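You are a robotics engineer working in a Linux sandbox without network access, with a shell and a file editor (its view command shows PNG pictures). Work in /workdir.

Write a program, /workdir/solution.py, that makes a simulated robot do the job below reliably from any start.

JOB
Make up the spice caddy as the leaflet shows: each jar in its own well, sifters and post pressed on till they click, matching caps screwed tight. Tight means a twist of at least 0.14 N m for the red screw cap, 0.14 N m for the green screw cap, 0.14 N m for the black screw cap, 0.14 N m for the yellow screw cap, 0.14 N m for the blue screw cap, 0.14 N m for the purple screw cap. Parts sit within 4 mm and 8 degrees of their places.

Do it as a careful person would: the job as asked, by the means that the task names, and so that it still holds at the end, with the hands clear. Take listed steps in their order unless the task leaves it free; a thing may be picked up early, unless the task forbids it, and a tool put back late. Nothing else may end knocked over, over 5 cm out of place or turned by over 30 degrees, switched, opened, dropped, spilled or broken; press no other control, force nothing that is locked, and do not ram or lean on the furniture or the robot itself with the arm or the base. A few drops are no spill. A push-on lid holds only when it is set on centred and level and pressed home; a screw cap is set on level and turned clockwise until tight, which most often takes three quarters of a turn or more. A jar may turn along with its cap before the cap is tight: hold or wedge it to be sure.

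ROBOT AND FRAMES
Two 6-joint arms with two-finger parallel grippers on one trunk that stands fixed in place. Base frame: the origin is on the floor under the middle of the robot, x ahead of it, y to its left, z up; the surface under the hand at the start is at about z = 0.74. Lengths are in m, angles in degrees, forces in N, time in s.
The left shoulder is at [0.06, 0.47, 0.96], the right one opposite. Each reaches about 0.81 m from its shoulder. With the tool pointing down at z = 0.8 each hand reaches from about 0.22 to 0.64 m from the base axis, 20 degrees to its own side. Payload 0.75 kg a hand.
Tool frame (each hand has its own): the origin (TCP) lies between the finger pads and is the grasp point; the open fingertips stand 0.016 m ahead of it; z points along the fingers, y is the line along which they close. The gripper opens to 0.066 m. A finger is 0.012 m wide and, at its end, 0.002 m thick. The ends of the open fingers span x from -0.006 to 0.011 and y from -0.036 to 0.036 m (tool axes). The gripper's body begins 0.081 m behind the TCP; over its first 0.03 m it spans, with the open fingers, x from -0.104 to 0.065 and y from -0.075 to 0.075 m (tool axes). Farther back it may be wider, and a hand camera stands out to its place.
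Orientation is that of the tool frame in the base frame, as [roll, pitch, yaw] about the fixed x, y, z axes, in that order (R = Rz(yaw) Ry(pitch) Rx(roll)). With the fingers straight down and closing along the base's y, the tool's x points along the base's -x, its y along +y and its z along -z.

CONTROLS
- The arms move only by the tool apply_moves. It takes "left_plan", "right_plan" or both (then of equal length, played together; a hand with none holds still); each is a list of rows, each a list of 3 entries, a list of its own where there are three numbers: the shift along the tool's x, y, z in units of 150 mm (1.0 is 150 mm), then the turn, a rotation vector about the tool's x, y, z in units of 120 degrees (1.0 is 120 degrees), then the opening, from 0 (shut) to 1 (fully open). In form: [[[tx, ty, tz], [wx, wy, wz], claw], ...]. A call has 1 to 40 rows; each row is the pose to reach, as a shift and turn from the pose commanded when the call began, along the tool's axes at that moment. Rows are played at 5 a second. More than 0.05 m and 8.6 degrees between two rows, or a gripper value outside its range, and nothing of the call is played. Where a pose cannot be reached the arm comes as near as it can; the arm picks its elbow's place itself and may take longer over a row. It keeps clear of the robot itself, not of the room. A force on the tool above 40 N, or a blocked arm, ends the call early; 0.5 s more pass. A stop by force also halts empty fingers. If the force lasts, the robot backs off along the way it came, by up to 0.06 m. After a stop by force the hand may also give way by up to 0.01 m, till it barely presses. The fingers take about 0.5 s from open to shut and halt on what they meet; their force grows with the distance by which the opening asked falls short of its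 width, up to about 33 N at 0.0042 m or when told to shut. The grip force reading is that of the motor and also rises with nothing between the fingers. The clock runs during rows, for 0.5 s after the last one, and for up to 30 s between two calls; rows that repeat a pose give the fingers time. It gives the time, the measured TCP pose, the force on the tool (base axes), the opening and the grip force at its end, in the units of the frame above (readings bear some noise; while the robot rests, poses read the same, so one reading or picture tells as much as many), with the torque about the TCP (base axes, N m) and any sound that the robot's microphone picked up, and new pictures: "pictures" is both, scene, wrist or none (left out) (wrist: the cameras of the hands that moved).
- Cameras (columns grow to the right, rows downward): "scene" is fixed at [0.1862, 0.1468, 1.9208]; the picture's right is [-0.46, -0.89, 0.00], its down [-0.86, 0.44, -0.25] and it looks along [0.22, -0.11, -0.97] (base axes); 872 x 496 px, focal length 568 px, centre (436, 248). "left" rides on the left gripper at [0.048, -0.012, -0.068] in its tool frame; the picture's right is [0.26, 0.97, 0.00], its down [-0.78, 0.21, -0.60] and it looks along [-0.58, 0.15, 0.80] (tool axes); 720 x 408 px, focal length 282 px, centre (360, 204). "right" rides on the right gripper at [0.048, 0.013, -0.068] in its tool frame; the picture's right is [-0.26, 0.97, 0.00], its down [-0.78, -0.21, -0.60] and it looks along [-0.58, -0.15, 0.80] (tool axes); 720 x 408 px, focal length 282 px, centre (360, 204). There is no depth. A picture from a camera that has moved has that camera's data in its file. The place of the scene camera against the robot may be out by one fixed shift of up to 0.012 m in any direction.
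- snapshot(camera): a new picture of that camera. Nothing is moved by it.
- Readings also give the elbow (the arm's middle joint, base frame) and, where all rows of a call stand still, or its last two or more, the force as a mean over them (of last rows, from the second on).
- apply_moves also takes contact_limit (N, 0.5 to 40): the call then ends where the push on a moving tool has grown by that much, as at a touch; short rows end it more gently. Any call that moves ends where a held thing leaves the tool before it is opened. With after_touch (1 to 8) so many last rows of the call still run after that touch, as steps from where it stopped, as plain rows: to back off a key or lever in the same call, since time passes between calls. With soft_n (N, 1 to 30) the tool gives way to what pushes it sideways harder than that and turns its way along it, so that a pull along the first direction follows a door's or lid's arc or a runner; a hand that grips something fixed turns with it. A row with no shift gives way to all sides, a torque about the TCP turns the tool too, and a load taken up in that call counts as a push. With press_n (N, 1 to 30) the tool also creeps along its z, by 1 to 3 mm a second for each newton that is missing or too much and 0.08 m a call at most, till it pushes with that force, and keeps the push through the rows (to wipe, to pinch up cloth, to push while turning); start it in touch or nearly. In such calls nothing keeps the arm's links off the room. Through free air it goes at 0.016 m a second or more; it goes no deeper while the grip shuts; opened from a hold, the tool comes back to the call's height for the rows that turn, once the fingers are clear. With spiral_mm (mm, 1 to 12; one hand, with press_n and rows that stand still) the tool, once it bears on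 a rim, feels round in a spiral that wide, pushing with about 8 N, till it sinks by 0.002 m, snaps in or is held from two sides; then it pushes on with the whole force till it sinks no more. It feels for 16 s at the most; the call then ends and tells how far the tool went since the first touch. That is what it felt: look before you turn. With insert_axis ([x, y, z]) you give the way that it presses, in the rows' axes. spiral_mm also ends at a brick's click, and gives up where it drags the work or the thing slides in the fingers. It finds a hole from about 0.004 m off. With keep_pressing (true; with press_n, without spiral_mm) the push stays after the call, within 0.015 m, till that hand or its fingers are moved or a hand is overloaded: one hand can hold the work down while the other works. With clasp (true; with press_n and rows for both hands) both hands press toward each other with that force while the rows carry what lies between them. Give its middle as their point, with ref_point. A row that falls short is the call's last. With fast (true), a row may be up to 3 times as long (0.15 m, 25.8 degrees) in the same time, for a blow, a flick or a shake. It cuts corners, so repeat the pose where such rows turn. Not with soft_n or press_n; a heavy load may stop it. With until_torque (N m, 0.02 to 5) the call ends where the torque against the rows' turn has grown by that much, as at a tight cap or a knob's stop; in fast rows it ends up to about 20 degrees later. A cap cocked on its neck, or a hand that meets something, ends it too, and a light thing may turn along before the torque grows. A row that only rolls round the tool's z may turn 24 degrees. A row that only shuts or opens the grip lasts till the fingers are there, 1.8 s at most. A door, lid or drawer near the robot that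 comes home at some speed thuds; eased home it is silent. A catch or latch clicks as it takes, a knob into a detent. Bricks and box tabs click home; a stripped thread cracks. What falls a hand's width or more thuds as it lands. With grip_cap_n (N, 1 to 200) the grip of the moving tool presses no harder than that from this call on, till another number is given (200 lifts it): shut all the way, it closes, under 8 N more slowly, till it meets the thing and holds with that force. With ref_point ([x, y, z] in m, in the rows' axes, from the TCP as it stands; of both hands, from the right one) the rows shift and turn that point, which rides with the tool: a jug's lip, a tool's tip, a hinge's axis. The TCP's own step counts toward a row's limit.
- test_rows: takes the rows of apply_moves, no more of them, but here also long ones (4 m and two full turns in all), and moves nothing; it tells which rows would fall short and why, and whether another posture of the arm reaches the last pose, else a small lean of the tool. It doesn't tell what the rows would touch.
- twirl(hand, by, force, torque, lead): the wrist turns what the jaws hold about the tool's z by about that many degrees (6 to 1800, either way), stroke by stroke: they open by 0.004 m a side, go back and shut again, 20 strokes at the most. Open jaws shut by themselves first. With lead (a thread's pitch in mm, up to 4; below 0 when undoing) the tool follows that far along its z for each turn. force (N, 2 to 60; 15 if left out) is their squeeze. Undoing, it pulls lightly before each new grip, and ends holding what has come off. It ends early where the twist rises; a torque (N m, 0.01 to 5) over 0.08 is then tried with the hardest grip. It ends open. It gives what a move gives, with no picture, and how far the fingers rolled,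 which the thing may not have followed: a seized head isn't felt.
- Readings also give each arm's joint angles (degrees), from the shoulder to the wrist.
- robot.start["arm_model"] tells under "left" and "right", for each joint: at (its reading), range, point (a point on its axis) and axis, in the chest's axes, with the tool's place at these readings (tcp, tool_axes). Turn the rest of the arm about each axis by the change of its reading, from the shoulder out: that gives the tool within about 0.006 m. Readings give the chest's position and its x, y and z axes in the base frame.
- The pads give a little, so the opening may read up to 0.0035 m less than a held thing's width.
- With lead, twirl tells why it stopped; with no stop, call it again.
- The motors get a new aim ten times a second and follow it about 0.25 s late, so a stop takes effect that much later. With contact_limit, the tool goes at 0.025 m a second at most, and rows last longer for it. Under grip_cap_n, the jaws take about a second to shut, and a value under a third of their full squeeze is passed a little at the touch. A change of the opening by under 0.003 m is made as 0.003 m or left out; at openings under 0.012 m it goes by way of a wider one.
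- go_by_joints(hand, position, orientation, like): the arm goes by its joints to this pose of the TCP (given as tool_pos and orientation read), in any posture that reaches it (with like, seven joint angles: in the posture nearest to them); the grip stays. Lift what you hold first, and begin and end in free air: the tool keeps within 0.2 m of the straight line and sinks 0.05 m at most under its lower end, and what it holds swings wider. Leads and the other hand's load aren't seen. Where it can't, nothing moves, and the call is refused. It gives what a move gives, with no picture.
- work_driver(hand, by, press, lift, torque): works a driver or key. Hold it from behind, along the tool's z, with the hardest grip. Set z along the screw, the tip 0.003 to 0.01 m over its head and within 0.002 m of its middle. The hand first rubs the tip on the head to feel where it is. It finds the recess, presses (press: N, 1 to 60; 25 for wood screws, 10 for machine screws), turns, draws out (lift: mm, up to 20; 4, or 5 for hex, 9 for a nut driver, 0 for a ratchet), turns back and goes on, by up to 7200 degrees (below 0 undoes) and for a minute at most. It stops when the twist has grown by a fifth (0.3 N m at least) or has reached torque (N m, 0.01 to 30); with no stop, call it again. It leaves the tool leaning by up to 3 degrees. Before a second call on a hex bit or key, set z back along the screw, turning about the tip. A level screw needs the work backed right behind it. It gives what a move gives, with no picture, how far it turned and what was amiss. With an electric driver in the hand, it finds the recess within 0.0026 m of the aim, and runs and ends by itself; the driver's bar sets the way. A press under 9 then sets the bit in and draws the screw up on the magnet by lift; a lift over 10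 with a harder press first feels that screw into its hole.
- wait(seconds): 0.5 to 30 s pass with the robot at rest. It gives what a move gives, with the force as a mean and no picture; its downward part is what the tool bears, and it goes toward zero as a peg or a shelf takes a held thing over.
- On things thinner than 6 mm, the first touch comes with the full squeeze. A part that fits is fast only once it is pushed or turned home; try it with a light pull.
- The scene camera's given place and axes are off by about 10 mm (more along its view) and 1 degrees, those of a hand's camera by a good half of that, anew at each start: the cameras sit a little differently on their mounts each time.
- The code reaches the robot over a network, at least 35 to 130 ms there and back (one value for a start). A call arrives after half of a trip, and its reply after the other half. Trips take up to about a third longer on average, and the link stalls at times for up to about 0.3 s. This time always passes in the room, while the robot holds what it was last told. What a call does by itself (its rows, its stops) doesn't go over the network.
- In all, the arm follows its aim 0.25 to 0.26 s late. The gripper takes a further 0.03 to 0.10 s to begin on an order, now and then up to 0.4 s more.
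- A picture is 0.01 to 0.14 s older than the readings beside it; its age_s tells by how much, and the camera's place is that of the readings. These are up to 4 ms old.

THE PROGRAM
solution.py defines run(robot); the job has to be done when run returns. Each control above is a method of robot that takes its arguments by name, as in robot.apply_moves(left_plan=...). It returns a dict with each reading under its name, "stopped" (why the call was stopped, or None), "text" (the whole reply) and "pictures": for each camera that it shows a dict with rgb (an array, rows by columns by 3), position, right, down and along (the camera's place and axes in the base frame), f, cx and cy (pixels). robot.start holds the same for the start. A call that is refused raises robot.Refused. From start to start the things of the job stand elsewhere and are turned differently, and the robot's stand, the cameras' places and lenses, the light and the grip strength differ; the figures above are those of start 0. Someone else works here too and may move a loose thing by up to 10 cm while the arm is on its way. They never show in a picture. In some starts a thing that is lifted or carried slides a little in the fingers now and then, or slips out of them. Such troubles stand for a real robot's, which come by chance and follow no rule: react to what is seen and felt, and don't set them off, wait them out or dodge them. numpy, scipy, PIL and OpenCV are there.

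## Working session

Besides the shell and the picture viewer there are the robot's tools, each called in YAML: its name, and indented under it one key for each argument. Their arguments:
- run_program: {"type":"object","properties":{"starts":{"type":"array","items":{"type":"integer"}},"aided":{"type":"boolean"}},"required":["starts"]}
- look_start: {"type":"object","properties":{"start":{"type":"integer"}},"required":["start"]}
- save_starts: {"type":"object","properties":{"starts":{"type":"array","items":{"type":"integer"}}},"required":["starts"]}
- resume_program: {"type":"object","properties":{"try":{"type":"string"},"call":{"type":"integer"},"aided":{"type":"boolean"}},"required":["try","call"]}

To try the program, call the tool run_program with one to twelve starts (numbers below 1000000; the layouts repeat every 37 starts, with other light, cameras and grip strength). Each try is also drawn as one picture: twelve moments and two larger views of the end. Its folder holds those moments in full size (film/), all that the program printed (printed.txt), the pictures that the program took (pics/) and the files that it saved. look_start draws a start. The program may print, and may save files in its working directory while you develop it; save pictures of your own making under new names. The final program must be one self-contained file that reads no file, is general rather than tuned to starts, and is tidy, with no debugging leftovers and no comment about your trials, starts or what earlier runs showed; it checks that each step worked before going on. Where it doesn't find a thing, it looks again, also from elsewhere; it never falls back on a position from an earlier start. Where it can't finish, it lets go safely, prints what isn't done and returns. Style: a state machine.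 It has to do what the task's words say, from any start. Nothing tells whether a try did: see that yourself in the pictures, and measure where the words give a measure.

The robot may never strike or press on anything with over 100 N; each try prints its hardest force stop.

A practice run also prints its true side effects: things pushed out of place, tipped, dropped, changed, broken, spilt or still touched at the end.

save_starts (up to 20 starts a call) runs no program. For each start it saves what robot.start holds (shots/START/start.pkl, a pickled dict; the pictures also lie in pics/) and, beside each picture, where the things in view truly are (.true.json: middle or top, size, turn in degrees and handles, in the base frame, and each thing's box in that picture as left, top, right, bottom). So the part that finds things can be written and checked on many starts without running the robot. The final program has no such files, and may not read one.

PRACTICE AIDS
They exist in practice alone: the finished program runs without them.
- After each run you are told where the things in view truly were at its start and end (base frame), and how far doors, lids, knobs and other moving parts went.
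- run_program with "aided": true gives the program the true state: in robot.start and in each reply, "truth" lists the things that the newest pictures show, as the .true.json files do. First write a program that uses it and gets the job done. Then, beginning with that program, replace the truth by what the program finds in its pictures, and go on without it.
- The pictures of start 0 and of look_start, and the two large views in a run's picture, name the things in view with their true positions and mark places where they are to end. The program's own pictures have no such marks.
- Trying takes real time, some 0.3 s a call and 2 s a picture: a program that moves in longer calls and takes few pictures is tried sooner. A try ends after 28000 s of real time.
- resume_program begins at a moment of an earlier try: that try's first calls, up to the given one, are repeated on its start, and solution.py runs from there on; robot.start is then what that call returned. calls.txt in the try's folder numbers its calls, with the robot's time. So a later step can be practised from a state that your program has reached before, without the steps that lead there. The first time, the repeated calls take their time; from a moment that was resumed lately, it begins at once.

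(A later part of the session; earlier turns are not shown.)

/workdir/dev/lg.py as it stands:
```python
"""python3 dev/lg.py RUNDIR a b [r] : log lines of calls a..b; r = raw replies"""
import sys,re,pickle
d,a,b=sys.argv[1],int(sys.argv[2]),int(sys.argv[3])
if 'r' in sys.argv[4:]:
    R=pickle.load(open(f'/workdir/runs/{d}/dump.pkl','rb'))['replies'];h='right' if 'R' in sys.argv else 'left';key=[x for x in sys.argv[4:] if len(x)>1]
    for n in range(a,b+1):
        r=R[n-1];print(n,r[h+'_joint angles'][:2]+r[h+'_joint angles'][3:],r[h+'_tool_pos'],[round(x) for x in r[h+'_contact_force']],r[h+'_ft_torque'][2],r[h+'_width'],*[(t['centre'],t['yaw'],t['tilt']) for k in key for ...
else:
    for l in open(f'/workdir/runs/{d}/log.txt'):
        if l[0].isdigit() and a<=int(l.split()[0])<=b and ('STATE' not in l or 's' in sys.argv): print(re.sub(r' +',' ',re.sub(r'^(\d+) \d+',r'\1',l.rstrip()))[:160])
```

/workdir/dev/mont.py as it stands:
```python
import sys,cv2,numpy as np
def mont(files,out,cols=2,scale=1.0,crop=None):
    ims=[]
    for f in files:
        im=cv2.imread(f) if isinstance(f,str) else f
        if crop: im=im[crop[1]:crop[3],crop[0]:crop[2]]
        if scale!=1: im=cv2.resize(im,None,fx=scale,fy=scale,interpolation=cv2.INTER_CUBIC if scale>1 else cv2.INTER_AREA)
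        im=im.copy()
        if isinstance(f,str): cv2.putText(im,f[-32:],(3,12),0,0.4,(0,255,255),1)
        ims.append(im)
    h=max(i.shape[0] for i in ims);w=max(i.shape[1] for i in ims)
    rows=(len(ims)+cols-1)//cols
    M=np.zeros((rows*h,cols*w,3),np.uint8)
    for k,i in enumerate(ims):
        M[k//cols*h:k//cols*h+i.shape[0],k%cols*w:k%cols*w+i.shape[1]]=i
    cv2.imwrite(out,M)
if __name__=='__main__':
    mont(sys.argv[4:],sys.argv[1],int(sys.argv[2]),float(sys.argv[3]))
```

```bash
cd /workdir && cat src/g_scout.py src/d_find.py
```

```text
# ---------------------------------------------------------------- looking around

def glances(points):
    """Points to be seen, each from four sides: the points and the directions to see them from."""
    sides = unit(turn(2, np.arange(4) * np.pi / 2 + np.pi / 4)[:, :, 0] + UP * 0.9)
    return np.repeat(points, 4, 0), np.tile(sides, (len(points), 1))


def features_of(part):
    """The points that tell a part's pose, and the directions to see them from."""
    if part.kind == "jar":
        faces = spun(part.pose, 4)
        points = np.r_[grid((-.016, 0, .016), (-LABEL_OUT,), (LABEL_HEIGHT,)), grid((-.014, .014), (.01,), (JAR_TOP,))]
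        return carry(faces, points).reshape(-1, 3), np.repeat(unit(1.1 * UP - faces[:, :3, 1]), len(points), 0)
    if part.kind == "caddy":
        points, sides = glances(np.array([(part.pose @ layout)[:3, 2] for _, layout in prints_of("caddy", "")]))
    else:
        points, sides = glances(carry(part.pose, hull_of(part.kind)[::5]))
    return points, unit(sides + 0.7 * UP)


def sight_of(view, cameras, points, sides, free):
    """How well cameras like the view's, at these poses, would show each point from its side."""
    pixels = np.int32(np.clip(view.project(inv(cameras), points), 0, np.array(free.shape[::-1]) - 1))
    rays = cameras[:, None, :3, 3] - points
    distance = norm(rays, axis=2)
    facing = np.maximum(0, (rays * sides).sum(2) / distance)
    return free[pixels[..., 1], pixels[..., 0]] * facing ** 4 * np.minimum(1, 0.18 / distance) ** 3


def vantages(room, arm, targets, seen, lowest, near, haste):
    """Postures from which the arm's camera adds most to what the seen views show of the targets."""
    (points, sides), chance, count, load = targets, room.chance, 2500, load_of(arm)
    shown = sum((sight_of(v, v.camera[None], points, sides, v.free)[0] for v in seen), np.zeros(len(points)))
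    wanted, free = np.exp(-3 * (shown - shown.min())), cv2.erode(arm.last_view.free, np.ones((21, 21)))
    picked = chance.choice(len(points), count, p=wanted / wanted.sum())
    eyes = points[picked] + unit(sides[picked] + chance.normal(0, 0.35, (count, 3))) * chance.uniform(0.14, 0.3, (count, 1))
    rotations = pointing(*chance.uniform((-np.pi, 0, -np.pi), (np.pi, rad(40), np.pi), (count, 3)).T)
    poses = frame(rotations, eyes - rotations @ arm.mount[:3, 3])
    poses[:, 2, 3] = np.maximum(poses[:, 2, 3], lowest)
    joints = arm.joints_for(poses)
    joints = joints[(joint_room(joints) > rad(6)) & (abs(joints[:, 3]) < rad(70))][:500]
    gains = sight_of(arm.last_view, arm.tool_at(joints) @ arm.mount, points, sides, free) @ wanted
    joints = joints[np.argsort(-gains / (1 + haste * abs(joints - near).max(1)))][:150]
    return joints[room.clearance(arm, joints, WIDEST, load=load) > 0.025][:4]


def borne_out(fit):
    """Whether the views show the part where the fit has it."""
    if fit.kind == "caddy":
        return fit.prints > (1.4 if fit.moved < 0.005 else 2.4)
    prints = fit.prints / fit.prints_due if fit.prints_due else 0.5
    return (fit.edges + 2.3) / (fit.edges_due + 5) + 0.35 * prints > 0.69


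class Scout:
    """Moves the arms about the room and keeps what is known of it up to date."""

    def __init__(self, room, arms):
        self.room, self.arms, self.at_work = room, arms, set(arms)
        self.views, self.sightings = [], []

    def unseen(self):
        return [p for p in self.room.loose if p.pose is None and all(arm.held is not p for arm in self.arms)]

    def missing(self):
        return [p for p in self.unseen() if not p.given_up]

    def lowest(self):
        """How low a hand may cross the table."""
        return max([0.0] + [TABLE + PAD + min(HEIGHTS[p.kind] + 0.05, 0.175) for p in self.unseen()]
                   + [min(p.last_seen[2] + HEIGHTS[p.kind] / 2 + 0.04, 0.99) for p in self.unseen() if p.last_seen is not None])

    def park(self, arm):
        if arm in self.at_work:
            rest = frame(pointing(0), arm.shoulder * (1, 0.93, 1) + (0.24, 0, 0.07))
            self.follow_route(arm, arm.joints_for(rest))
            self.at_work.remove(arm)

    def follow_route(self, arm, joints):
        path = route(self.room, arm, joints, self.lowest())
        if path is None:
            raise Trouble("there is no clear way")
        arm.follow(path)
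        arm.resync()

    def travel(self, arm, joints):
        """Takes an arm to a posture, the other one being out of its way."""
        for other in self.arms:
            if other is not arm:
                self.park(other)
        self.at_work.add(arm)
        self.follow_route(arm, joints)

    def look(self, arm, targets, seen, near=None, haste=0.15):
        """A new view that adds to the seen ones."""
        for joints in vantages(self.room, arm, targets, seen, self.lowest(), arm.read if near is None else near, haste):
            if route(self.room, arm, joints, self.lowest()) is not None:
                self.travel(arm, joints)
                break
        view = arm.view()
        if arm.held:
            view.mask(load_of(arm))
        return view

    def calibrate_on_caddy(self, arm):
        """Views the caddy from all round, to learn where it is and what the arm's readings are out by."""
        caddy, seen, count = self.room.caddy, [], 0
        while count < 8:
            if len(seen) > 20:
                raise Trouble("the caddy is not to be seen")
            targets = features_of(caddy) if caddy.pose is not None else glances(grid((.42, .58), (-.1, .05, .2), (TABLE,)))
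            seen.append(self.look(arm, targets, seen, haste=0.0))
            fit = find_caddy(seen[-1])
            if fit:
                count += 1
                self.sightings.append((0, fit.evidence[0]))
                guess = caddy.pose if caddy.pose is not None else on_table(fit.pose)
                caddy.pose, = calibrate(self.arms, [guess], self.sightings)
            D("cal", arm.side, fit and round(fit.prints, 1), deg(arm.read).round(), deg(arm.errors[:6]).round(1))  #D
        self.views += seen
        for view in self.views:
            view.place()

    def scan(self, arm, spots, count):
        """Adds views of those spots of the table that are open to view."""
        room = self.room
        covered = np.min([distance_to(p.kind, carry(inv(p.pose), spots)) for p in (room.caddy, room.leaflet)], 0) < 0
        for _ in range(count):
            self.views.append(self.look(arm, glances(spots[~covered]), self.views))

    def scan_side(self, arm, count):
        across = np.arange(0.05, 0.69, 0.06) if arm.side == "left" else np.arange(0.05, -0.56, -0.06)
        self.scan(arm, grid(np.arange(0.27, 0.76, 0.06), across, (TABLE + 0.03,)), count)

    def find_prints(self):
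        for part in self.missing():
            others = [p for p in self.room.things() if p.kind != "leaflet"]
            fit = part.kind != "post" and find_by_print(self.views, part.kind, part.name, others)
            if fit:
                part.pose = self.room.settled(part.kind, fit.pose)
                D("found", part, fit)  #D

    def find_post(self):
        room, post = self.room, self.room.part("post", "")
        fit = post in self.missing() and find_post(self.views, room.things(), (room.front, room.wall))
        if fit:
            post.pose = room.settled("post", fit.pose)
            D("found", post, fit)  #D

    def map_room(self):
        """Calibrates on all the parts found so far, then makes out the table, the pads and the leaflet."""
        room, sightings = self.room, []
        parts = [p for p in room.things() if prints_of(p.kind, p.name)]
        fits = [Fit(self.views, p.kind, p.name, p.pose, spread=FLAT if p is room.caddy else LOOSE) for p in parts]
        for index, fit in enumerate(fits):
            sightings += [(index, e.of_prints()) for e in fit.evidence if e.prints > 0.3]
        for part, pose in zip(parts, calibrate(self.arms, [fit.pose for fit in fits], sightings)):
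            part.pose = pose
        for view in self.views:
            view.place()
        room.front, room.wall = edges = find_table_edges(self.views, parts)
        colours = table_map(self.views, PAD, parts, edges)
        room.pads, leaflet = [Part("pad", pose=pose) for pose in find_pads(colours)], find_leaflet(colours)
        if leaflet is not None:
            room.leaflet.pose = leaflet
        for part in parts[1:]:
            part.pose = room.settled(part.kind, part.pose)
        D("room", np.round(edges, 3), len(room.pads), leaflet is not None and leaflet[:2, 3].round(3), room)  #D

    def update(self, part, views, spread=RESTING):
        """Refines a part's pose if the views show it about where it was; gives the fit, else None."""
        prior = levelled(part.pose) if part.kind in ("sifter", "cap") and tilt_of(part.pose) < 8 else part.pose
        fit = best_fit(views, part, [prior], 9, spread)
        if not borne_out(fit):
            fit = best_fit(views, part, spun(prior, 36 if part.kind == "cap" else 1), 20, spread)
        if part.kind == "caddy" and not borne_out(fit):
            afresh = find_caddy(views[-1])
            fit = best_fit(views, part, [on_table(afresh.pose)], 9, spread) if afresh else fit
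        D(" update", part, fit, "moved", ((fit.pose - part.pose)[:3, 3] * 1e3).round(1))  #D
        if not borne_out(fit):
            return None
        if part.kind == "caddy":
            self.room.move_caddy(fit.pose)
        part.pose = fit.pose
        return fit

    def measure(self, arm, part, views, near, spread):
        """Adds views till the part is measured from two sides; gives whether it is there at all."""
        for _ in range(4):
            views.append(self.look(arm, features_of(part), views, near, haste=0.6))
            fit = len(views) > 1 and self.update(part, views, spread)
            if fit and fit.witnesses > 1 and (part.kind != "caddy" or fit.prints > 4):
                break
        return bool(fit)

    def examine(self, arm, part, views=(), near=None, spread=RESTING):
        """Measures a part afresh; one that is not there, nor has gone along with the caddy, goes missing."""
        room, near = self.room, arm.read if near is None else near
        if self.measure(arm, part, list(views), near, spread):
            return
        if room.on_caddy(part):
            if not self.measure(arm, room.caddy, [], near, RESTING):
                raise Trouble("the caddy is not where it was")
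            if part is room.caddy or self.measure(arm, part, [], near, spread):
                return
        if not part.done:
            part.lose()
        raise Trouble(f"the {part} is not where it was")

    def check_hold(self, arm):
        """Measures how the held part sits in the fingers; gives False for a jar that hides its labels."""
        view, part = arm.view(), arm.held
        axis = unit(arm.in_hand[:3, 2] * (1, 0, 1))
        axes, before = view.tool @ frame(turn(1, np.arctan2(axis[0], axis[2]))), view.tool @ arm.in_hand
        due = evidence_of(view, part.kind, part.name, before, 2)
        if part.kind == "jar" and not due.prints_due and due.edges_due < 20:
            return False
        fit = max((best_fit([view], part, [before], reach, HELD, axes) for reach in (2, 6)), key=by_support)
        if fit.outline < 0.7 or not fit.witnesses:
            spins = rad([-14, 0, 14] if part.kind == "cap" else [0])
            slips = [view.tool @ frame(turn(1, pitch), (x, 0, z)) @ arm.in_hand @ frame(turn(2, spin))
                     for pitch, x, z, spin in grid(rad([-24, -12, 0, 12, 24]), (-.006, 0, .006), (-.004, .004, .012), spins)]
            slipped = best_fit([view], part, slips, 6, HELD, axes)
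            fit = slipped if slipped.witnesses and slipped.support > fit.support + 0.2 else fit
        D(" hold", part, fit, "slid", (to_twist(inv(view.tool) @ fit.pose @ inv(arm.in_hand)) * np.repeat([57.3, 1e3], 3)).round(1), arm.width)  #D
        if not (fit.outline > 0.3 if part.kind == "post" else fit.witnesses and borne_out(fit)):
            raise Trouble(f"the {part} is not to be seen in the hand")
        arm.in_hand = inv(view.tool) @ fit.pose
        return True


# ---------------------------------------------------------------- finding parts

def word_poses(view, kind, name, homography):
    """Poses of a part that put its print where a word is seen, given that the word runs level."""
    layout = next(layout for word, layout in prints_of(kind, name) if word == name)[:3]
    pitch, reach = norm(layout[:, 0]), 0.6 * stencil(name)[1][0]
    rays = view.rays(mapped(homography, [(-reach, 0), (reach, 0)]))
    if rays[:, 2].max() > -0.1:
        return []
    first, last = rays / -rays[:, 2:]
    middle = view.camera[:3, 3] + (first + last) * reach * pitch / norm(last - first)
    across, slopes = unit(last - first), rad(np.arange(-45, 136, 3))[:, None]
    downs = np.cos(slopes) * np.cross(across, UP) - np.sin(slopes) * UP
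    pixels = view.project(inv(view.camera), np.r_[[middle], middle + downs * pitch])
    miss = norm(pixels[1:] - pixels[0] - homography[:2, 1], axis=1) / norm(homography[:2, 1])
    likely = (miss < 0.35) & (miss <= np.roll(miss, 1)) & (miss < np.roll(miss, -1))
    if kind != "jar":
        likely &= slopes[:, 0] < rad(50)
    a, b = unit(layout[:, :2].T)
    on_part = inv(frame(np.c_[a, b, np.cross(a, b)], layout[:, 2]))
    return [frame(np.c_[across, down, np.cross(across, down)], middle) @ on_part for down in downs[likely]]


def explained(view, pixel, parts):
    """Whether a print of one of the parts lies at this pixel."""
    spots = [(p.pose @ layout)[:3, 2] for p in parts for _, layout in prints_of(p.kind, p.name)]
    return bool(spots) and norm(view.project(inv(view.camera), spots) - pixel, axis=1).min() < 7


def level_map(view, middle, pitch, half):
    """The map from a level grid round a point to the picture, and which cells are seen well."""
    layout = print_at(middle, (1, 0, 0), (0, 1, 0), pitch)
    homography = view.lens @ inv(view.camera)[:3] @ layout
    x, y, z = middle - view.camera[:3, 3]
    x, y = x + pitch * np.arange(-half[0], half[0] + 1), y + pitch * np.arange(-half[1], half[1] + 1)[:, None]
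    ahead = x * view.camera[0, 2] + y * view.camera[1, 2] + z * view.camera[2, 2] > 0
    return homography, ahead & (x * x + y * y < 3 * z * z) & (cut_out(view.free * 255, homography, half) > 250)


def peaks_in(scores, least, apart):
    """Rows and columns of the local maxima above least, the best first."""
    tops = np.argwhere((scores > least) & (scores >= cv2.dilate(scores, np.ones((apart, apart)))))
    return tops[np.argsort(-scores[tuple(tops.T)])]


def sifter_guesses(view):
    """(score, pixel, pose) for each dark spot that eight others surround evenly, at whatever slant."""
    dark = cv2.morphologyEx(np.log(cv2.GaussianBlur(view.grey, (3, 3), 0.5) + 0.004), cv2.MORPH_BLACKHAT, np.ones((13, 13)))
    cores = np.uint8(dark > np.maximum(0.35, 0.5 * cv2.dilate(dark, np.ones((5, 5)))))
    _, _, stats, spots = cv2.connectedComponentsWithStats(cores, connectivity=4)
    spots, guesses = spots[(stats[:, 4] > 2) & (stats[:, 2:4].max(1) < 24)], []
    for middle in spots if len(spots) > 8 else ():
        ring = (spots - middle)[np.argsort(norm(spots - middle, axis=1))[1:9]]
        round_ring = ring @ np.linalg.cholesky(inv(ring.T @ ring / 4 + 0.01 * np.eye(2))) @ (1, -1j)
        order = np.argsort(np.angle(round_ring))
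        score = abs(np.fft.fft(round_ring[order])[1]) / 8
        if score > 0.99:
            holes = np.c_[DOT_SPOTS / 1000, np.full(9, SIFTER_TOP)]
            _, turns, origins, _ = cv2.solvePnPGeneric(holes, np.r_[[middle], middle + ring[order]], view.lens, None,
                                                       flags=cv2.SOLVEPNP_IPPE)
            poses = [view.camera @ from_twist(np.r_[spin, origin].ravel()) for spin, origin in zip(turns, origins)]
            guesses += [(pose[2, 2] + ring.std() / 10, middle, pose) for pose in poses if np.isfinite(pose).all()]
    return guesses


def guesses_in(view, kind, name):
    """(score, pixel, pose) for each place in a view where the part's print seems to be."""
    if kind == "sifter":
        view.dots = sifter_guesses(view) if view.dots is None else view.dots
        return view.dots
    view.words = read_words(view.grey) if view.words is None else view.words
    return [(score, homography[:2, 2], pose) for score, word, homography in view.words
            if word == name or kind == "caddy" for pose in word_poses(view, kind, word, homography)]


def credible(fit):
    """Whether the fit is that of a real part which rests on something."""
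    return (fit.witnesses >= 2 and fit.outline > 0.56 and (fit.prints > 0.7 or fit.kind == "post")
            and -0.005 < floor_of(fit.kind, fit.pose) < 0.135)


def find_caddy(view):
    """The fit of the caddy to one view, or None."""
    for _, _, pose in guesses_in(view, "caddy", ""):
        fit = Fit([view], "caddy", "", pose, (25, 10, 3))
        if fit.prints > 2.4:
            return fit
    return None


def find_by_print(views, kind, name, others):
    """The best supported fit of a jar, cap or sifter that is none of the other parts."""
    guesses = sorted(((score, view, pixel, pose) for view in views
                      for score, pixel, pose in guesses_in(view, kind, name)), key=lambda g: -g[0])
    fits, tried = [], 0
    for _, view, pixel, pose in guesses:
        if not -0.03 < floor_of(kind, pose) < 0.14 or explained(view, pixel, others + fits):
            continue
        fit = Fit([view], kind, name, pose, (4, 3))
        if fit.prints > 0.4:
            tried += 1
            fit = Fit(views, kind, name, fit.pose, (14, 6, 3, 2))
            apart = [norm(centre_of(kind, fit.pose) - centre_of(p.kind, p.pose)) for p in others]
            if credible(fit) and min(apart, default=1) > 0.02:
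                fits.append(fit)
        if tried > 12 or (fits and kind == "sifter"):
            break
    return max(fits, key=by_support, default=None)


MAP_MIDDLE, MAP_PITCH, MAP_HALF = np.array([0.52, 0.1]), 0.004, (100, 180)


def table_map(views, height, parts, edges=None):
    """Log colours of a level plane: the median of the views, without the parts and cut to the table."""
    layers = []
    for view in views:
        homography, seen = level_map(view, np.r_[MAP_MIDDLE, TABLE + height], MAP_PITCH, MAP_HALF)
        covered = np.zeros_like(view.free)
        for part in parts:
            pixels = view.project(inv(view.camera) @ part.pose, hull_of(part.kind))
            cv2.fillConvexPoly(covered, cv2.convexHull(np.int32(pixels)), 255)
        layer = np.minimum(cut_out(cv2.blur(view.rgb, (3, 3)), homography, MAP_HALF), 254)
        layer[~seen | (cut_out(covered, homography, MAP_HALF) > 0)] = 255
        layers.append(layer)
    layers = np.sort(layers, 0)
    count = (layers < 255).sum(0, keepdims=True)
    colours = np.take_along_axis(layers, np.maximum(count - 1, 0) // 2, 0)[0]
    blank = count[0, :, :, 0] == 0
    if edges:
        y, x = (np.indices(blank.shape).T * MAP_PITCH + (MAP_MIDDLE - np.multiply(MAP_HALF, MAP_PITCH))[::-1]).T
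        blank |= (x < edges[0]) | (y > edges[1] + 0.01) | (y < edges[1] - TABLE_WIDTH + 0.02)
    colours[blank] = np.median(colours[~blank], 0)
    return np.log(np.float32(colours) + 3)


def best_places(image, yaws, score_of, count, apart):
    """The (score, pose on the table) at which score_of peaks on the table map, turned by each yaw."""
    half, maps = (max(MAP_HALF),) * 2, []
    for yaw in yaws:
        to_map = slide(*MAP_HALF) @ turn(2, yaw)
        turned = cv2.warpAffine(image, (to_map @ slide(-half[0], -half[1]))[:2], (2 * half[0] + 1,) * 2,
                                flags=cv2.INTER_LINEAR | cv2.WARP_INVERSE_MAP, borderMode=cv2.BORDER_REPLICATE)
        maps.append(cut_out(score_of(turned), slide(*half) @ turn(2, -yaw), MAP_HALF))
    best, which = np.max(maps, 0), np.argmax(maps, 0)
    return [(best[row, column],
             frame(turn(2, yaws[which[row, column]]),
                   np.r_[MAP_MIDDLE + (np.array([column, row]) - MAP_HALF) * MAP_PITCH, TABLE]))
            for row, column in peaks_in(best, 0, apart)[:count]]


def patch(image, x, y, size_x, size_y):
    """At each cell, the mean over a rectangle whose middle lies (x, y) m away."""
    x, y, size_x, size_y = np.int32(np.round(np.array([x, y, size_x, size_y]) / MAP_PITCH))
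    return np.roll(cv2.blur(image, (size_x | 1, size_y | 1)), (-y, -x), (0, 1))


def find_table_edges(views, parts):
    """The x of the table's front edge and the y of the wall at its left, which its right edge tells too."""
    colours = table_map(views, 0, parts)
    wood = colours[..., 0] - colours[..., 2]
    ahead, leftward = np.median(np.diff(wood[70:290], axis=1), 0), np.median(np.diff(wood[:, 50:150], axis=0), 1)
    edges = []
    for axis, low, high, steps in ((0, 0.13, 0.38, ahead),
                                   (1, 0.56, 0.81, np.roll(leftward, round(TABLE_WIDTH / MAP_PITCH)) - leftward)):
        places = MAP_MIDDLE[axis] + (np.arange(len(steps)) + 0.5 - MAP_HALF[axis]) * MAP_PITCH
        steps = np.maximum(steps, 1e-6) * ((places > low) & (places < high))
        top = np.convolve(steps, (1, 1, 1), "same").argmax()
        edges.append(np.average(places[top - 1:top + 2], weights=steps[top - 1:top + 2]))
    return edges


def find_pads(colours):
    """The poses of the mat and the board, which the parts may lie on."""
    def framed(image):
        sides = [patch(image, *(out * (PAD_HALF + 0.005)), *size) - patch(image, *(out * (PAD_HALF - 0.005)), *size)
                 for out in np.r_[np.eye(2), -np.eye(2)] for size in [(1 - abs(out)) * PAD_HALF * 1.8]]
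        return sum(np.sqrt(norm(side, axis=2)) for side in sides) / 4
    hues = colours - 0.6 * colours.mean(2, keepdims=True)
    return [pose for score, pose in best_places(hues, rad(np.arange(-21, 22, 1.5)), framed, 2, 111) if score > 0.3]


def find_leaflet(colours):
    """The pose of the middle of the leaflet's lower edge."""
    def pale_behind(image):
        return patch(image, 0.005, 0, 0, 2 * LEAFLET_HALF[1]) - patch(image, -0.005, 0, 0, 2 * LEAFLET_HALF[1])
    places = best_places(colours[..., 2] - 0.7 * colours[..., 0], rad(np.arange(-21, 22, 1.5)), pale_behind, 30, 21)
    return next((pose for _, pose in places if 0.6 < pose[0, 3] < 0.88 and -0.2 < pose[1, 3] < 0.25), None)


def fit_post(views, guesses):
    """The best fit of the post from some guesses, each taken either way round."""
    about = frame(turn(0, np.pi), UP * POST_TOP)
    for reaches in ((10, 8, 6, 4, 3), (6, 4, 3, 2)):
        best = max((Fit(views, "post", "", pose, reaches) for guess in guesses for pose in (guess, guess @ about)),
                   key=by_support)
        guesses = [best.pose @ shift(z=along) for along in (-0.005, 0.005)]
    return best


def find_post(views, others, edges):
    """The best supported fit of the post, found as a lying dumbbell or a raised knob, redder than the table."""
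    def dumbbell(image):
        inside = (patch(image, 0, 0, 0.09, 0.012) + patch(image, 0.058, 0, 0.026, 0.026)
                  + patch(image, -0.058, 0, 0.026, 0.026))
        around = sum(patch(image, 0, 0.022 * side, 0.09, 0.008) + patch(image, 0.088 * side, 0, 0.02, 0.026)
                     for side in (1, -1))
        return inside / 3 - around / 4

    def knob(image):
        return patch(image, 0, 0, 0.022, 0.022) - patch(image, 0, 0, 0.08, 0.08)

    lying = [frame(turn(1, np.pi / 2), UP * 0.02) @ shift(z=along - POST_TOP / 2) for along in (-0.014, 0, 0.014)]
    for height, yaws, shape, guesses in ((0.022, range(0, 180, 5), dumbbell, lying), (0.133, [0], knob, [shift(z=PAD / 2)])):
        colours = table_map(views, height, others, edges)
        redness = colours[..., 0] - colours[..., 1]
        redness = np.clip((redness - np.median(redness) - 0.03) / 0.1, 0, 1)
        for _, place in best_places(redness, rad(yaws), shape, 3, 9):
            near = sorted(views, key=lambda v: norm(carry(v.camera, UP * 0.15) - place[:3, 3]))[:10]
            best = fit_post(near, place @ guesses)
            if credible(best):
                return best
    return None
```

```bash
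cd /workdir && cat dev/cs.py dev/r10.py dev/tail.py; python3 dev/lg.py runs/021_start124 60 180 s | cut -c1-220 | head -80
```

```text
"""offline access to the fit cases of runs"""
import pickle,sys,time,glob,re,json
from types import SimpleNamespace as NS
sys.path.insert(0,'/workdir/dev')
from mont import mont
D=lambda *a:0
for f in sorted(glob.glob('/workdir/src/*.py')): exec(compile(open(f).read(),f,'exec'))
np.set_printoptions(suppress=True,linewidth=200)
ST=pickle.load(open('/workdir/shots/0/start.pkl','rb'));COL=dict(zip(SPICES,'purple blue yellow black green red'.split()))
def mkarm(side,errors,given):
    a=Arm.__new__(Arm);a.side,a.shoulder,a.errors,a.given_mount,a.blur,a.held,a.claw,a.shunned=side,SHOULDERS[side],errors,given,.8,None,1,[];a.wedging=False;return a
class Run:
    def __init__(s,d):
        s.d=d;x=pickle.load(open(f'/workdir/runs/{d}/dump.pkl','rb'));s.x=x;s.cases,s.replies,s.rooms=x['cases'],x['replies'],x['rooms'];s.off={}
        s.files=sorted(glob.glob(f'/workdir/runs/{d}/pics/*t.json'),key=lambda f:int(f.split('/')[-1].split('_')[0]));s.num=np.array([int(f.split('/')[-1].split('_')[0]) for f in s.files])
        s.keys=np.array([j['position']+j['along']+j['right'] for f in s.files for j in [json.load(open(f))]])
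    def match(s,n,side,read,given):
        C=forward(side,read)@given;e=abs(s.keys-np.r_[C[:3,3],C[:3,2],C[:3,0]])@np.repeat([1,.1,.1],3)+1e-6*abs(s.num-n);return e.argmin(),e.min()
    def pic(s,*a): return cv2.imread(s.files[s.match(*a)[0]][:-4]+'png')[...,::-1]
    def view(s,v):
        n,side,read,width,err,given,K,free=v;a=mkarm(side,err,given);a.read,a.width=read,width
        o=View(a,dict(rgb=s.pic(n,side,read,given),f=K[0,0],cx=K[0,2]+.5,cy=K[1,2]+.5));o.n=n
        if free is not None: o.free=cv2.imdecode(free,0)
        return o
    def views(s,c): return [s.view(v) for v in c['views']]
    def span(s,a,b):
        ref={v[1]:v for c in s.cases for v in c['views']};out=[];T={}
        for side in ref:
            arm=mkarm(side,0,0);arm.sounds='';rd=[]
            for r in s.replies: arm.note(r);rd.append((arm.read,arm.width))
            C=forward(side,np.array([x[0] for x in rd]))@ref[side][5];T[side]=rd,np.c_[C[:,:3,3],C[:,:3,2],C[:,:3,0]]
        for k,f in enumerate(s.files):
            side='left' if 'left' in f else 'right';rd,K=T[side];e=abs(K-s.keys[k])@np.repeat([1,.1,.1],3);e[s.num[k]:]=9;n=e.argmin()+1
            if s.num[k] and a<=n<=b: out.append(s.view((n,side,*rd[n-1],*ref[side][4:7],None)))
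        return out
    def room(s,n):
        d=[x for x in s.rooms if x['n']<=n][-1];arms=[mkarm(h,a['errors'],a['given_mount']) for h,a in zip(('right','left'),d['arms'])];r=Room(arms[1])
        for a in arms: a.sounds='';a.note(s.replies[n-1])
        for p,v in zip((r.caddy,r.leaflet,*r.loose),d['parts']): vars(p).update(v)
        (r.front,r.wall),r.pads=d['edges'],[Part('pad',pose=p) for p in d['pads']];return r,arms
    def truth(s,c,pose):
        kind,name=c['kind'],c['name'];key={'caddy':'spice caddy','jar':f'square {name.lower()} jar','sifter':'sifter','post':'post'}.get(kind) or COL[name]+' screw cap'
        p=carry(pose,UP*.029) if kind=='caddy' else centre_of(kind,pose);ts=[t for t in s.replies[c['views'][-1][0]-1].get('truth',[]) if key in t['name']]
        t=min(ts,key=lambda t:norm(t['centre']-p),default=None)
        return (p-t['centre'],t) if t and norm(p-t['centre'])<.012 else (None,None)
    def fit(s,c,views=None,**k):
        c=dict(c,**k);return best_fit(views or s.views(c),NS(**c),c['priors'],c['reach'],c['spread'],c['axes'])
def crop(v,pose,kind,size=300,half=None,text='',ev=None):
    C=inv(v.camera)@pose;c=v.project(C,[UP*HEIGHTS[kind]/2])[0];r=min(260,(half or max(HEIGHTS[kind]*.62,.03))*282/carry(C,UP*HEIGHTS[kind]/2)[2]);k=size/2/r
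    A=np.array([[k,0,size/2-k*c[0]],[0,k,size/2-k*c[1]]]);im=cv2.warpAffine(v.rgb[...,::-1],A,(size,size),flags=cv2.INTER_CUBIC)
    im=np.uint8(np.clip(im*(230/max(60,np.percentile(im,99))),0,255))
    if kind!='caddy':
        for p in v.project(C,outline_of(kind,inv(C)[:3,3])[0])@A[:,:2].T+A[:,2]: cv2.circle(im,(round(p[0]),round(p[1])),1,(0,255,0),-1)
    cv2.putText(im,text,(3,14),0,.45,(0,255,255));return im
"""python3 dev/r10.py RUNDIR a b x y z : crops of a point in the views of calls a..b"""
exec(open('/workdir/dev/cs.py').read())
def crops(d,a,b,P,half=.07,most=6):
    R=Run(d);out=[]
    for v in R.span(a,b):
        c=v.project(inv(v.camera),[P]);z=carry(inv(v.camera),np.array(P))[2]
        if z>.03 and v.shows(c)[0]:
            c=c[0];k=100/(half*282/z);A=np.array([[k,0,100-k*c[0]],[0,k,100-k*c[1]]]);im=cv2.warpAffine(v.rgb[...,::-1],A,(200,200),flags=cv2.INTER_CUBIC)
            im=np.uint8(np.clip(im*(230/max(60,np.percentile(im,99))),0,255));dd=norm(v.camera[:3,3]-P);cv2.putText(im,'%d d%.2f'%(v.n,dd),(3,14),0,.45,(0,255,255));out.append((dd,v.n,im))
    print(d,len(out));return ([o[2] for o in sorted(out,key=lambda o:o[0])]+[np.zeros((200,200,3),np.uint8)]*most)[:most]
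if __name__=='__main__' and len(sys.argv)>1: mont(crops(sys.argv[1],int(sys.argv[2]),int(sys.argv[3]),list(map(float,sys.argv[4:7]))),'v/q.png',6)
elif __name__=='__main__': mont(crops('020_start118',1,170,(.674,-.233,.755))+crops('020_start121',1,170,(.476,.694,.762)),'v/q.png',6)


# ======== development harness (not part of the final program)
import pickle as _pk, time as _tm, traceback as _tb, resource as _rs
np.set_printoptions(suppress=True, linewidth=220)
_S = dict(n=0, t=0, truth={}, log=None, cases=[], replies=[], room=None)
_COL = dict(zip(SPICES, 'purple blue yellow black green red'.split()))


def _true(kind, name, pose):
    key = {'caddy': 'spice caddy', 'jar': f'square {name.lower()} jar', 'sifter': 'sifter', 'post': 'post'}.get(kind) or _COL[name] + ' screw cap'
    c = carry(pose, UP * .029) if kind == 'caddy' else centre_of(kind, pose)
    ts = [t for t in _S['truth'] if key in t['name']]
    if not ts: return ''
    t = min(ts, key=lambda t: norm(t['centre'] - c))
    return ' err%s tt%d' % (((c - t['centre']) * 1e3).round().astype(int), t['tilt'])


def _fmt(a):
    if isinstance(a, Fit):
        return 'p%.1f/%.1f o%.2f/%d w%d %s t%.1f' % (a.prints, a.prints_due, a.outline, a.edges_due, a.witnesses, centre_of(a.kind, a.pose).round(4), tilt_of(a.pose)) + _true(a.kind, a.name, a.pose) + ' #%d' % getattr(a, 'case', -1)
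    if isinstance(a, Room):
        return '\n' + '\n'.join(f'      {p} {p.centre.round(3)} t{tilt_of(p.pose):.0f}' + _true(p.kind, p.name, p.pose) for p in a.things() if p.kind != 'leaflet')
    return str(a)


def D(*a):
    if a[0] == 'TROUBLE': _S['tr'] = _S.get('tr', 0) + 1
    print(_S['n'], '%.0f' % _S['t'], *map(_fmt, a), file=_S['log'], flush=True)


_vinit = View.__init__
def _vi(s, arm, picture):
    _vinit(s, arm, picture); s.n = _S['n']
View.__init__ = _vi
_bf = best_fit
def best_fit(views, part, priors, reach, spread, axes=None):
    f = _bf(views, part, priors, reach, spread, axes); f.case = len(_S['cases'])
    _S['cases'].append(dict(kind=part.kind, name=part.name, priors=np.array(priors), reach=reach, spread=spread, axes=axes, pose=f.pose,
                            views=[(v.n, v.arm.side, v.read, v.width, v.arm.errors, v.arm.given_mount, v.lens, cv2.imencode('.png', v.free)[1]) for v in views]))
    return f
_jinit = Job.__init__
def _ji(s, robot):
    _jinit(s, robot); _S['job'] = s
Job.__init__ = _ji


class _Rb:
    def __init__(s, r): s.r, s.start, s.Refused = r, r.start, r.Refused
    def apply_moves(s, **k):
        if _tm.time() - _T0 > LIMIT or _S['n'] > STOP or _S.get('tr', 0) > 20: raise TimeoutError('dev limit')
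        r = s.r.apply_moves(**k); _S['n'] += 1; _S['t'] = r['time']
        if r.get('truth'): _S['truth'] = r['truth']
        _S['replies'].append({a: b for a, b in r.items() if a not in ('pictures', 'text')})
        if r.get('heard') or r['stopped']: D('   !!', r.get('heard'), r['stopped'])
        return r


def _dump():
    j = _S['job']; r = j.room
    _pk.dump(dict(cases=_S['cases'], replies=_S['replies'], rooms=_S.setdefault('rooms', [])), open('dump.pkl', 'wb'))


_choose = Job.choose
def choose(s):
    r = s.room
    _S.setdefault('rooms', []).append(dict(n=_S['n'], mapped=s.mapped, parts=[dict(vars(p)) for p in (r.caddy, r.leaflet, *r.loose)], edges=(r.front, r.wall), pads=[p.pose for p in r.pads], at_work=[a.side for a in s.scout.at_work],
                                           arms=[{k: v for k, v in vars(a).items() if k in ('errors', 'given_mount', 'aim', 'bias', 'read', 'claw')} for a in s.arms]))
    _dump()
    return _choose(s)
Job.choose = choose
_run = run
RESUME = None
_T0, LIMIT, STOP = _tm.time(), 5400, 3000


def _restore(s):
    d = [x for x in _pk.load(open(f'/workdir/runs/{RESUME[0]}/dump.pkl', 'rb'))['rooms'] if x['n'] == RESUME[1]][0]; r = s.room
    for p, v in zip((r.caddy, r.leaflet, *r.loose), d['parts']): vars(p).update(v)
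    for a, v in zip(s.arms, d['arms']): vars(a).update(v)
    (r.front, r.wall), r.pads, s.mapped = d['edges'], [Part('pad', pose=p) for p in d['pads']], d['mapped']
    s.scout.at_work = {a for a in s.arms if a.side in d['at_work']}; _S['n'] = RESUME[1]


def run(robot):
    _S['log'] = open('log.txt', 'w'); t0 = _tm.time(); rb = _Rb(robot)
    if RESUME:
        rb.start = dict(rb.start, pictures=_pk.load(open('/workdir/shots/0/start.pkl', 'rb'))['pictures'])
        def _jr(s, robot): _ji(s, robot); _restore(s)
        Job.__init__ = _jr
    try: _run(rb)
    except Exception:
        D(_tb.format_exc()); print(_tb.format_exc()[-100:])
    finally:
        D('END real %.0f cpu %.0f rss %.0f' % (_tm.time() - t0, _tm.process_time(), _rs.getrusage(0).ru_maxrss / 1e3)); _dump()Traceback (most recent call last):
  File "/workdir/dev/lg.py", line 9, in <module>
    for l in open(f'/workdir/runs/{d}/log.txt'):
             ~~~~^^^^^^^^^^^^^^^^^^^^^^^^^^^^^^
FileNotFoundError: [Errno 2] No such file or directory: '/workdir/runs/runs/021_start124/log.txt'
```

```bash
cd /workdir && python3 dev/lg.py 021_start124 60 180 | cut -c1-200 | head -60; python3 dev/r10.py 021_start124 1 175 0.763 0.343 0.769
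```

```text
80 found salt jar p13.0/13.0 o0.85/454 w12 [0.588 0.2725 0.8024] t0.1 err[ 3 -2 0] tt0 #-1
80 found mustard jar p2.0/2.0 o0.79/371 w8 [0.5553 0.4208 0.8022] t0.8 err[ 3 -2 0] tt0 #-1
80 found pepper jar p3.2/4.0 o0.70/261 w7 [0.3575 0.4318 0.8027] t1.0 err[ 3 -1 1] tt0 #-1
80 found thyme jar p3.0/6.0 o0.72/231 w5 [0.391 0.1553 0.7924] t0.8 err[ 2 -2 0] tt0 #-1
80 found paprika jar p2.5/5.5 o0.72/197 w4 [0.3903 0.2223 0.7929] t0.2 err[ 3 -2 1] tt0 #-1
80 found onion sifter p9.0/9.0 o0.86/498 w14 [ 0.383 -0.0484 0.746 ] t0.2 err[ 2 -1 0] tt0 #-1
80 found salt sifter p8.0/8.0 o0.78/427 w13 [ 0.6085 -0.1223 0.746 ] t0.4 err[ 94 65 -10] tt0 #-1
80 found mustard sifter p3.0/3.0 o0.91/275 w9 [ 0.458 -0.4947 0.7455] t1.0 err[ 1 -1 -1] tt0 #-1
80 found pepper sifter p7.0/7.0 o0.91/395 w11 [ 0.5155 -0.1885 0.7558] t0.3 err[ 1 -1 0] tt0 #-1
80 found thyme sifter p9.0/9.0 o0.82/476 w12 [ 0.4298 -0.1709 0.7532] t24.4 err[ 2 -2 0] tt24 #-1
80 found paprika sifter p2.0/2.0 o0.87/322 w9 [ 0.5709 -0.5013 0.7454] t1.5 err[ 1 -1 -1] tt0 #-1
80 found onion cap p2.5/3.0 o0.92/384 w8 [ 0.3841 -0.4479 0.7531] t1.6 #-1
80 found salt cap p5.8/6.0 o0.96/527 w11 [ 0.7239 -0.3849 0.7532] t1.0 #-1
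80 found mustard cap p5.6/6.5 o0.96/609 w11 [ 0.5471 -0.3703 0.7629] t1.7 err[ 1 -1 0] tt0 #-1
80 found pepper cap p2.7/3.0 o0.87/521 w10 [ 0.6489 -0.4444 0.7528] t1.4 err[ 1 -1 0] tt0 #-1
80 found thyme cap p6.5/6.5 o0.89/604 w12 [ 0.3676 -0.1502 0.7532] t0.4 err[ 2 -1 0] tt0 #-1
80 found paprika cap p1.9/2.0 o0.90/666 w14 [ 0.678 -0.2366 0.7615] t24.9 err[ 1 -2 1] tt24 #-1
80 room [0.297 0.643] 2 [0.72 0.048]
80 found post p0.0/0.0 o0.93/866 w9 [0.4833 0.3105 0.7667] t90.1 #-1
110 TROUBLE onion jar the onion jar is nowhere to be seen
143 TROUBLE onion jar the onion jar is nowhere to be seen
175 TROUBLE onion jar the onion jar is nowhere to be seen
177 berth [0.392 0.115] thyme jar paprika jar onion sifter
177 plans thyme jar [(11.6, 'right', 45, False), (3.6, 'left', 0, False)]
021_start124 15
```

View /workdir/v/q.png

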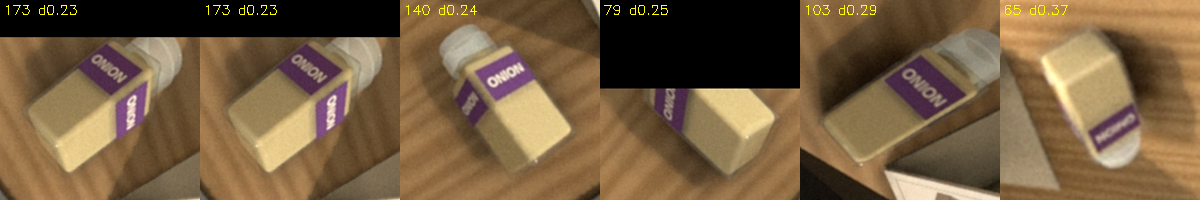

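```bash
cd /workdir && cat src/b_print.py | sed -n 40,200p; cat dev/r13.py
```

```text
                    for stroke in path.split("|")]
        pen += advance - KERNING * (name[i:i + 2] in KERNED)
    half = np.array([round(pen) + 40, 130])
    art = np.zeros(2 * half[::-1] + 1, np.uint8)
    lines = [np.int32(np.round((s - (pen / 2, LETTER_HEIGHT / 2)) * (2, -2) + half)) for s in strokes]
    cv2.polylines(art, lines, False, 255, 26)
    art[abs(np.arange(len(art)) - half[1]) > LETTER_HEIGHT] = 0
    return 255 - art if name == DARK_WORD else art


@lru_cache(None)
def stencil(name):
    """The artwork at a tenth of its size, and the half extent of the part worth comparing."""
    art = cv2.GaussianBlur(np.float32(artwork(name)), (0, 0), 4)
    rows, columns = (np.array(art.shape) // 2) % 10
    small = np.ascontiguousarray(art[rows::10, columns::10])
    return small, np.array([12, 12] if name == DOTS else [small.shape[1] // 2 - 2, 9])


def slide(x, y):
    return np.array([[1.0, 0, x], [0, 1, y], [0, 0, 1]])


def mapped(homography, points):
    out = np.asarray(points, float) @ homography[:, :2].T + homography[:, 2]
    return out[..., :2] / out[..., 2:]


def cut_out(image, homography, half):
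    """The part of the image that the homography puts within half of a plane's origin."""
    size = tuple(int(2 * h + 1) for h in half)
    return cv2.warpPerspective(image, homography @ slide(-half[0], -half[1]), size,
                               flags=cv2.INTER_LINEAR | cv2.WARP_INVERSE_MAP)


def as_seen(name, homography):
    """The stencil, blurred as the camera blurs it under this view."""
    sheet, half = stencil(name)
    ends = mapped(homography, [(0, 0), (1, 0), (0, 1)])
    taps = grid(np.arange(-7, 8), np.arange(-7, 8))[:, ::-1] @ (ends[1:] - ends[0])
    kernel = np.exp(-(taps ** 2).sum(1) / (2 * CAMERA_BLUR ** 2)).reshape(15, 15)
    return middle_of(cv2.filter2D(sheet, -1, kernel / kernel.sum()), half)


def dark_spots(image):
    """How much darker than their surroundings small spots are, whatever the shading; softened."""
    around = cv2.morphologyEx(image, cv2.MORPH_CLOSE, cv2.getStructuringElement(cv2.MORPH_ELLIPSE, (7, 7)))
    return cv2.GaussianBlur(np.minimum(1 - image / (around + 1e-6), 0.6), (0, 0), 0.8)


def middle_of(image, half):
    row, column = np.array(image.shape[:2]) // 2
    return image[row - half[1]:row + half[1] + 1, column - half[0]:column + half[0] + 1]


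def standardised(rows):
    rows = np.float32(rows).reshape(len(rows), -1)
    return unit(rows - rows.mean(1, keepdims=True))


def peak_of(scores):
    """The best score and its place (x, y), to a fraction of a cell."""
    _, best, _, (x, y) = cv2.minMaxLoc(scores)
    if not (0 < x < scores.shape[1] - 1 and 0 < y < scores.shape[0] - 1):
        return 0.0, np.array([x, y], float)
    before, after = scores[[y, y - 1], [x - 1, x]], scores[[y, y + 1], [x + 1, x]]
    return best, (x, y) + 0.5 * (before - after) / (before + after - 2 * best - 1e-9)


STRIP = (24, 6)


@lru_cache(None)
def word_bank():
    """Every word as it may look in a strip cut along a blob: slanted, stretched, upside down."""
    strips, keys = [], []
    for name, flip, slant, length, offset in itertools.product(
            SPICES, (1, -1), np.linspace(-1.2, 1.2, 9), (39, 41.5, 44), (-0.8, 0, 0.8)):
        sheet, half = stencil(name)
        to_sheet = np.array([[flip * 2 * (half[0] - 2.5) / length, flip * slant * 2, 0],
                             [0, flip * 2, 0], [0, 0, 1]]) @ slide(offset, 0)
        soft = cv2.GaussianBlur(np.pad(sheet, 30, "edge"), (0, 0), half[0] / 28, sigmaY=1.8)
        strips.append(cut_out(soft, slide(*np.array(soft.shape[::-1]) // 2) @ to_sheet, STRIP))
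        keys.append((name, inv(to_sheet)))
    return standardised(strips), keys


def long_blobs(grey):
    """Maps from a strip to each light or dark blob that is shaped like a word."""
    blobs, finder = [], cv2.MSER_create(2, 20, 1200, 0.6)
    for blur, step in ((0.9, 1), (1.7, 1), (3.0, 2), (5.0, 3)):
        soft = cv2.GaussianBlur(grey, (0, 0), blur)[::step, ::step]
        regions = list(finder.detectRegions(np.uint8(255 * np.sqrt(soft / soft.max())))[0])
        darker = cv2.morphologyEx(np.log(soft + 0.002), cv2.MORPH_BLACKHAT, cv2.getStructuringElement(2, (13, 13)))
        for least in (0.1, 0.18, 0.3):
            _, labels, boxes, _ = cv2.connectedComponentsWithStats(np.uint8(darker > least), connectivity=4)
            regions += [np.argwhere(labels[y:y + h, x:x + w].T == k) + (x, y)
                        for k, (x, y, w, h, area) in enumerate(boxes) if 40 < area < 600]
        for pixels in regions:
            middle, axes, spread = cv2.PCACompute2(np.float32(pixels) * step, None)
            length, height = np.sqrt(12 * np.maximum(spread.ravel(), 0))
            if length > 14 and 2.3 * height < length < 16 * height:
                (x, y), (c, s) = middle[0], axes[0]
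                blobs.append(np.array([[c, -s, x], [s, c, y], [0, 0, 1]]) @ np.diag([length / 42, height / 7.5, 1]))
    return blobs


def read_words(grey):
    """The spice names in a picture: (score, name, map from the stencil to the picture)."""
    blobs, (bank, keys), words = long_blobs(grey), word_bank(), []
    if not blobs:
        return words
    scores = standardised([cut_out(grey, blob, STRIP) for blob in blobs]) @ bank.T
    scores = scores.reshape(len(blobs), len(SPICES), -1)
    tried = []
    for flat in np.argsort(-scores.max(2), axis=None):
        i, j = divmod(flat, len(SPICES))
        if scores[i, j].max() < 0.68 or len(tried) > 150:
            break
        near = [k for k, spot in tried if abs(spot - blobs[i][:2, 2]).max() < 5]
        if near.count(j) >= 2 or len(near) >= 5:
            continue
        tried.append((j, blobs[i][:2, 2]))
        name, to_strip = keys[j * scores.shape[2] + scores[i, j].argmax()]
        words.append(aligned_word(grey, name, blobs[i] @ to_strip))
    kept = []
    for word in sorted(words, key=lambda w: -w[0]):
        least = 0.48 if word[1] == DARK_WORD else 0.62
        if word[0] > least and all(norm(word[2][:2, 2] - k[2][:2, 2]) > 8 for k in kept):
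            kept.append(word)
    return kept


def aligned_word(grey, name, homography):
    """Aligns a word with the picture; the score is for the letters, not for the bar they form."""
    half = stencil(name)[1]
    try:
        _, warp = cv2.findTransformECC(
            as_seen(name, homography), cut_out(grey, homography, half + 8),
            np.float32(slide(8, 8)[:2]), cv2.MOTION_AFFINE, (3, 15, 1e-3), None, 1)
    except cv2.error:
        return 0.0, name, homography
    homography = homography @ slide(*(-half - 8)) @ np.vstack([warp, (0, 0, 1)]) @ slide(*half)
    pair = np.float32([as_seen(name, homography), cut_out(grey, homography, half)])
    whole, letters = standardised(pair), pair[:, :, 5:-5]
    letters = standardised(letters - letters.mean(2, keepdims=True))
    return float(min(whole[0] @ whole[1], letters[0] @ letters[1])), name, homography


exec(open('/workdir/dev/cs.py').read())
for d in sorted(glob.glob('runs/018_*[45]')+glob.glob('runs/019_*')+glob.glob('runs/020_*')):
    R=Run(d[5:]);n=R.rooms[1]['n'];V=R.span(1,n);room,arms=R.room(n);o=[];t=time.time()
    S=[p for p in room.loose if p.kind=='sifter']
    for p in S: p.pose=None
    T=[x for x in R.replies[n-1]['truth'] if x['name']=='sifter']
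    for p in S:
        f=find_by_print(V,'sifter',p.name,[q for q in room.things() if q.kind!='leaflet'])
        if not f: o.append('MISSING');continue
        p.pose=f.pose;x=min(T,key=lambda x:norm(x['centre']-p.centre));e=norm(x['centre']-p.centre)
        o.append('o%.2f w%d t%d'%(f.outline,f.witnesses,tilt_of(f.pose))+('/%d'%x['tilt'] if e<.02 else ''))
    print(d[-3:],*o,'%.1fs'%(time.time()-t),sep=' | ')
```

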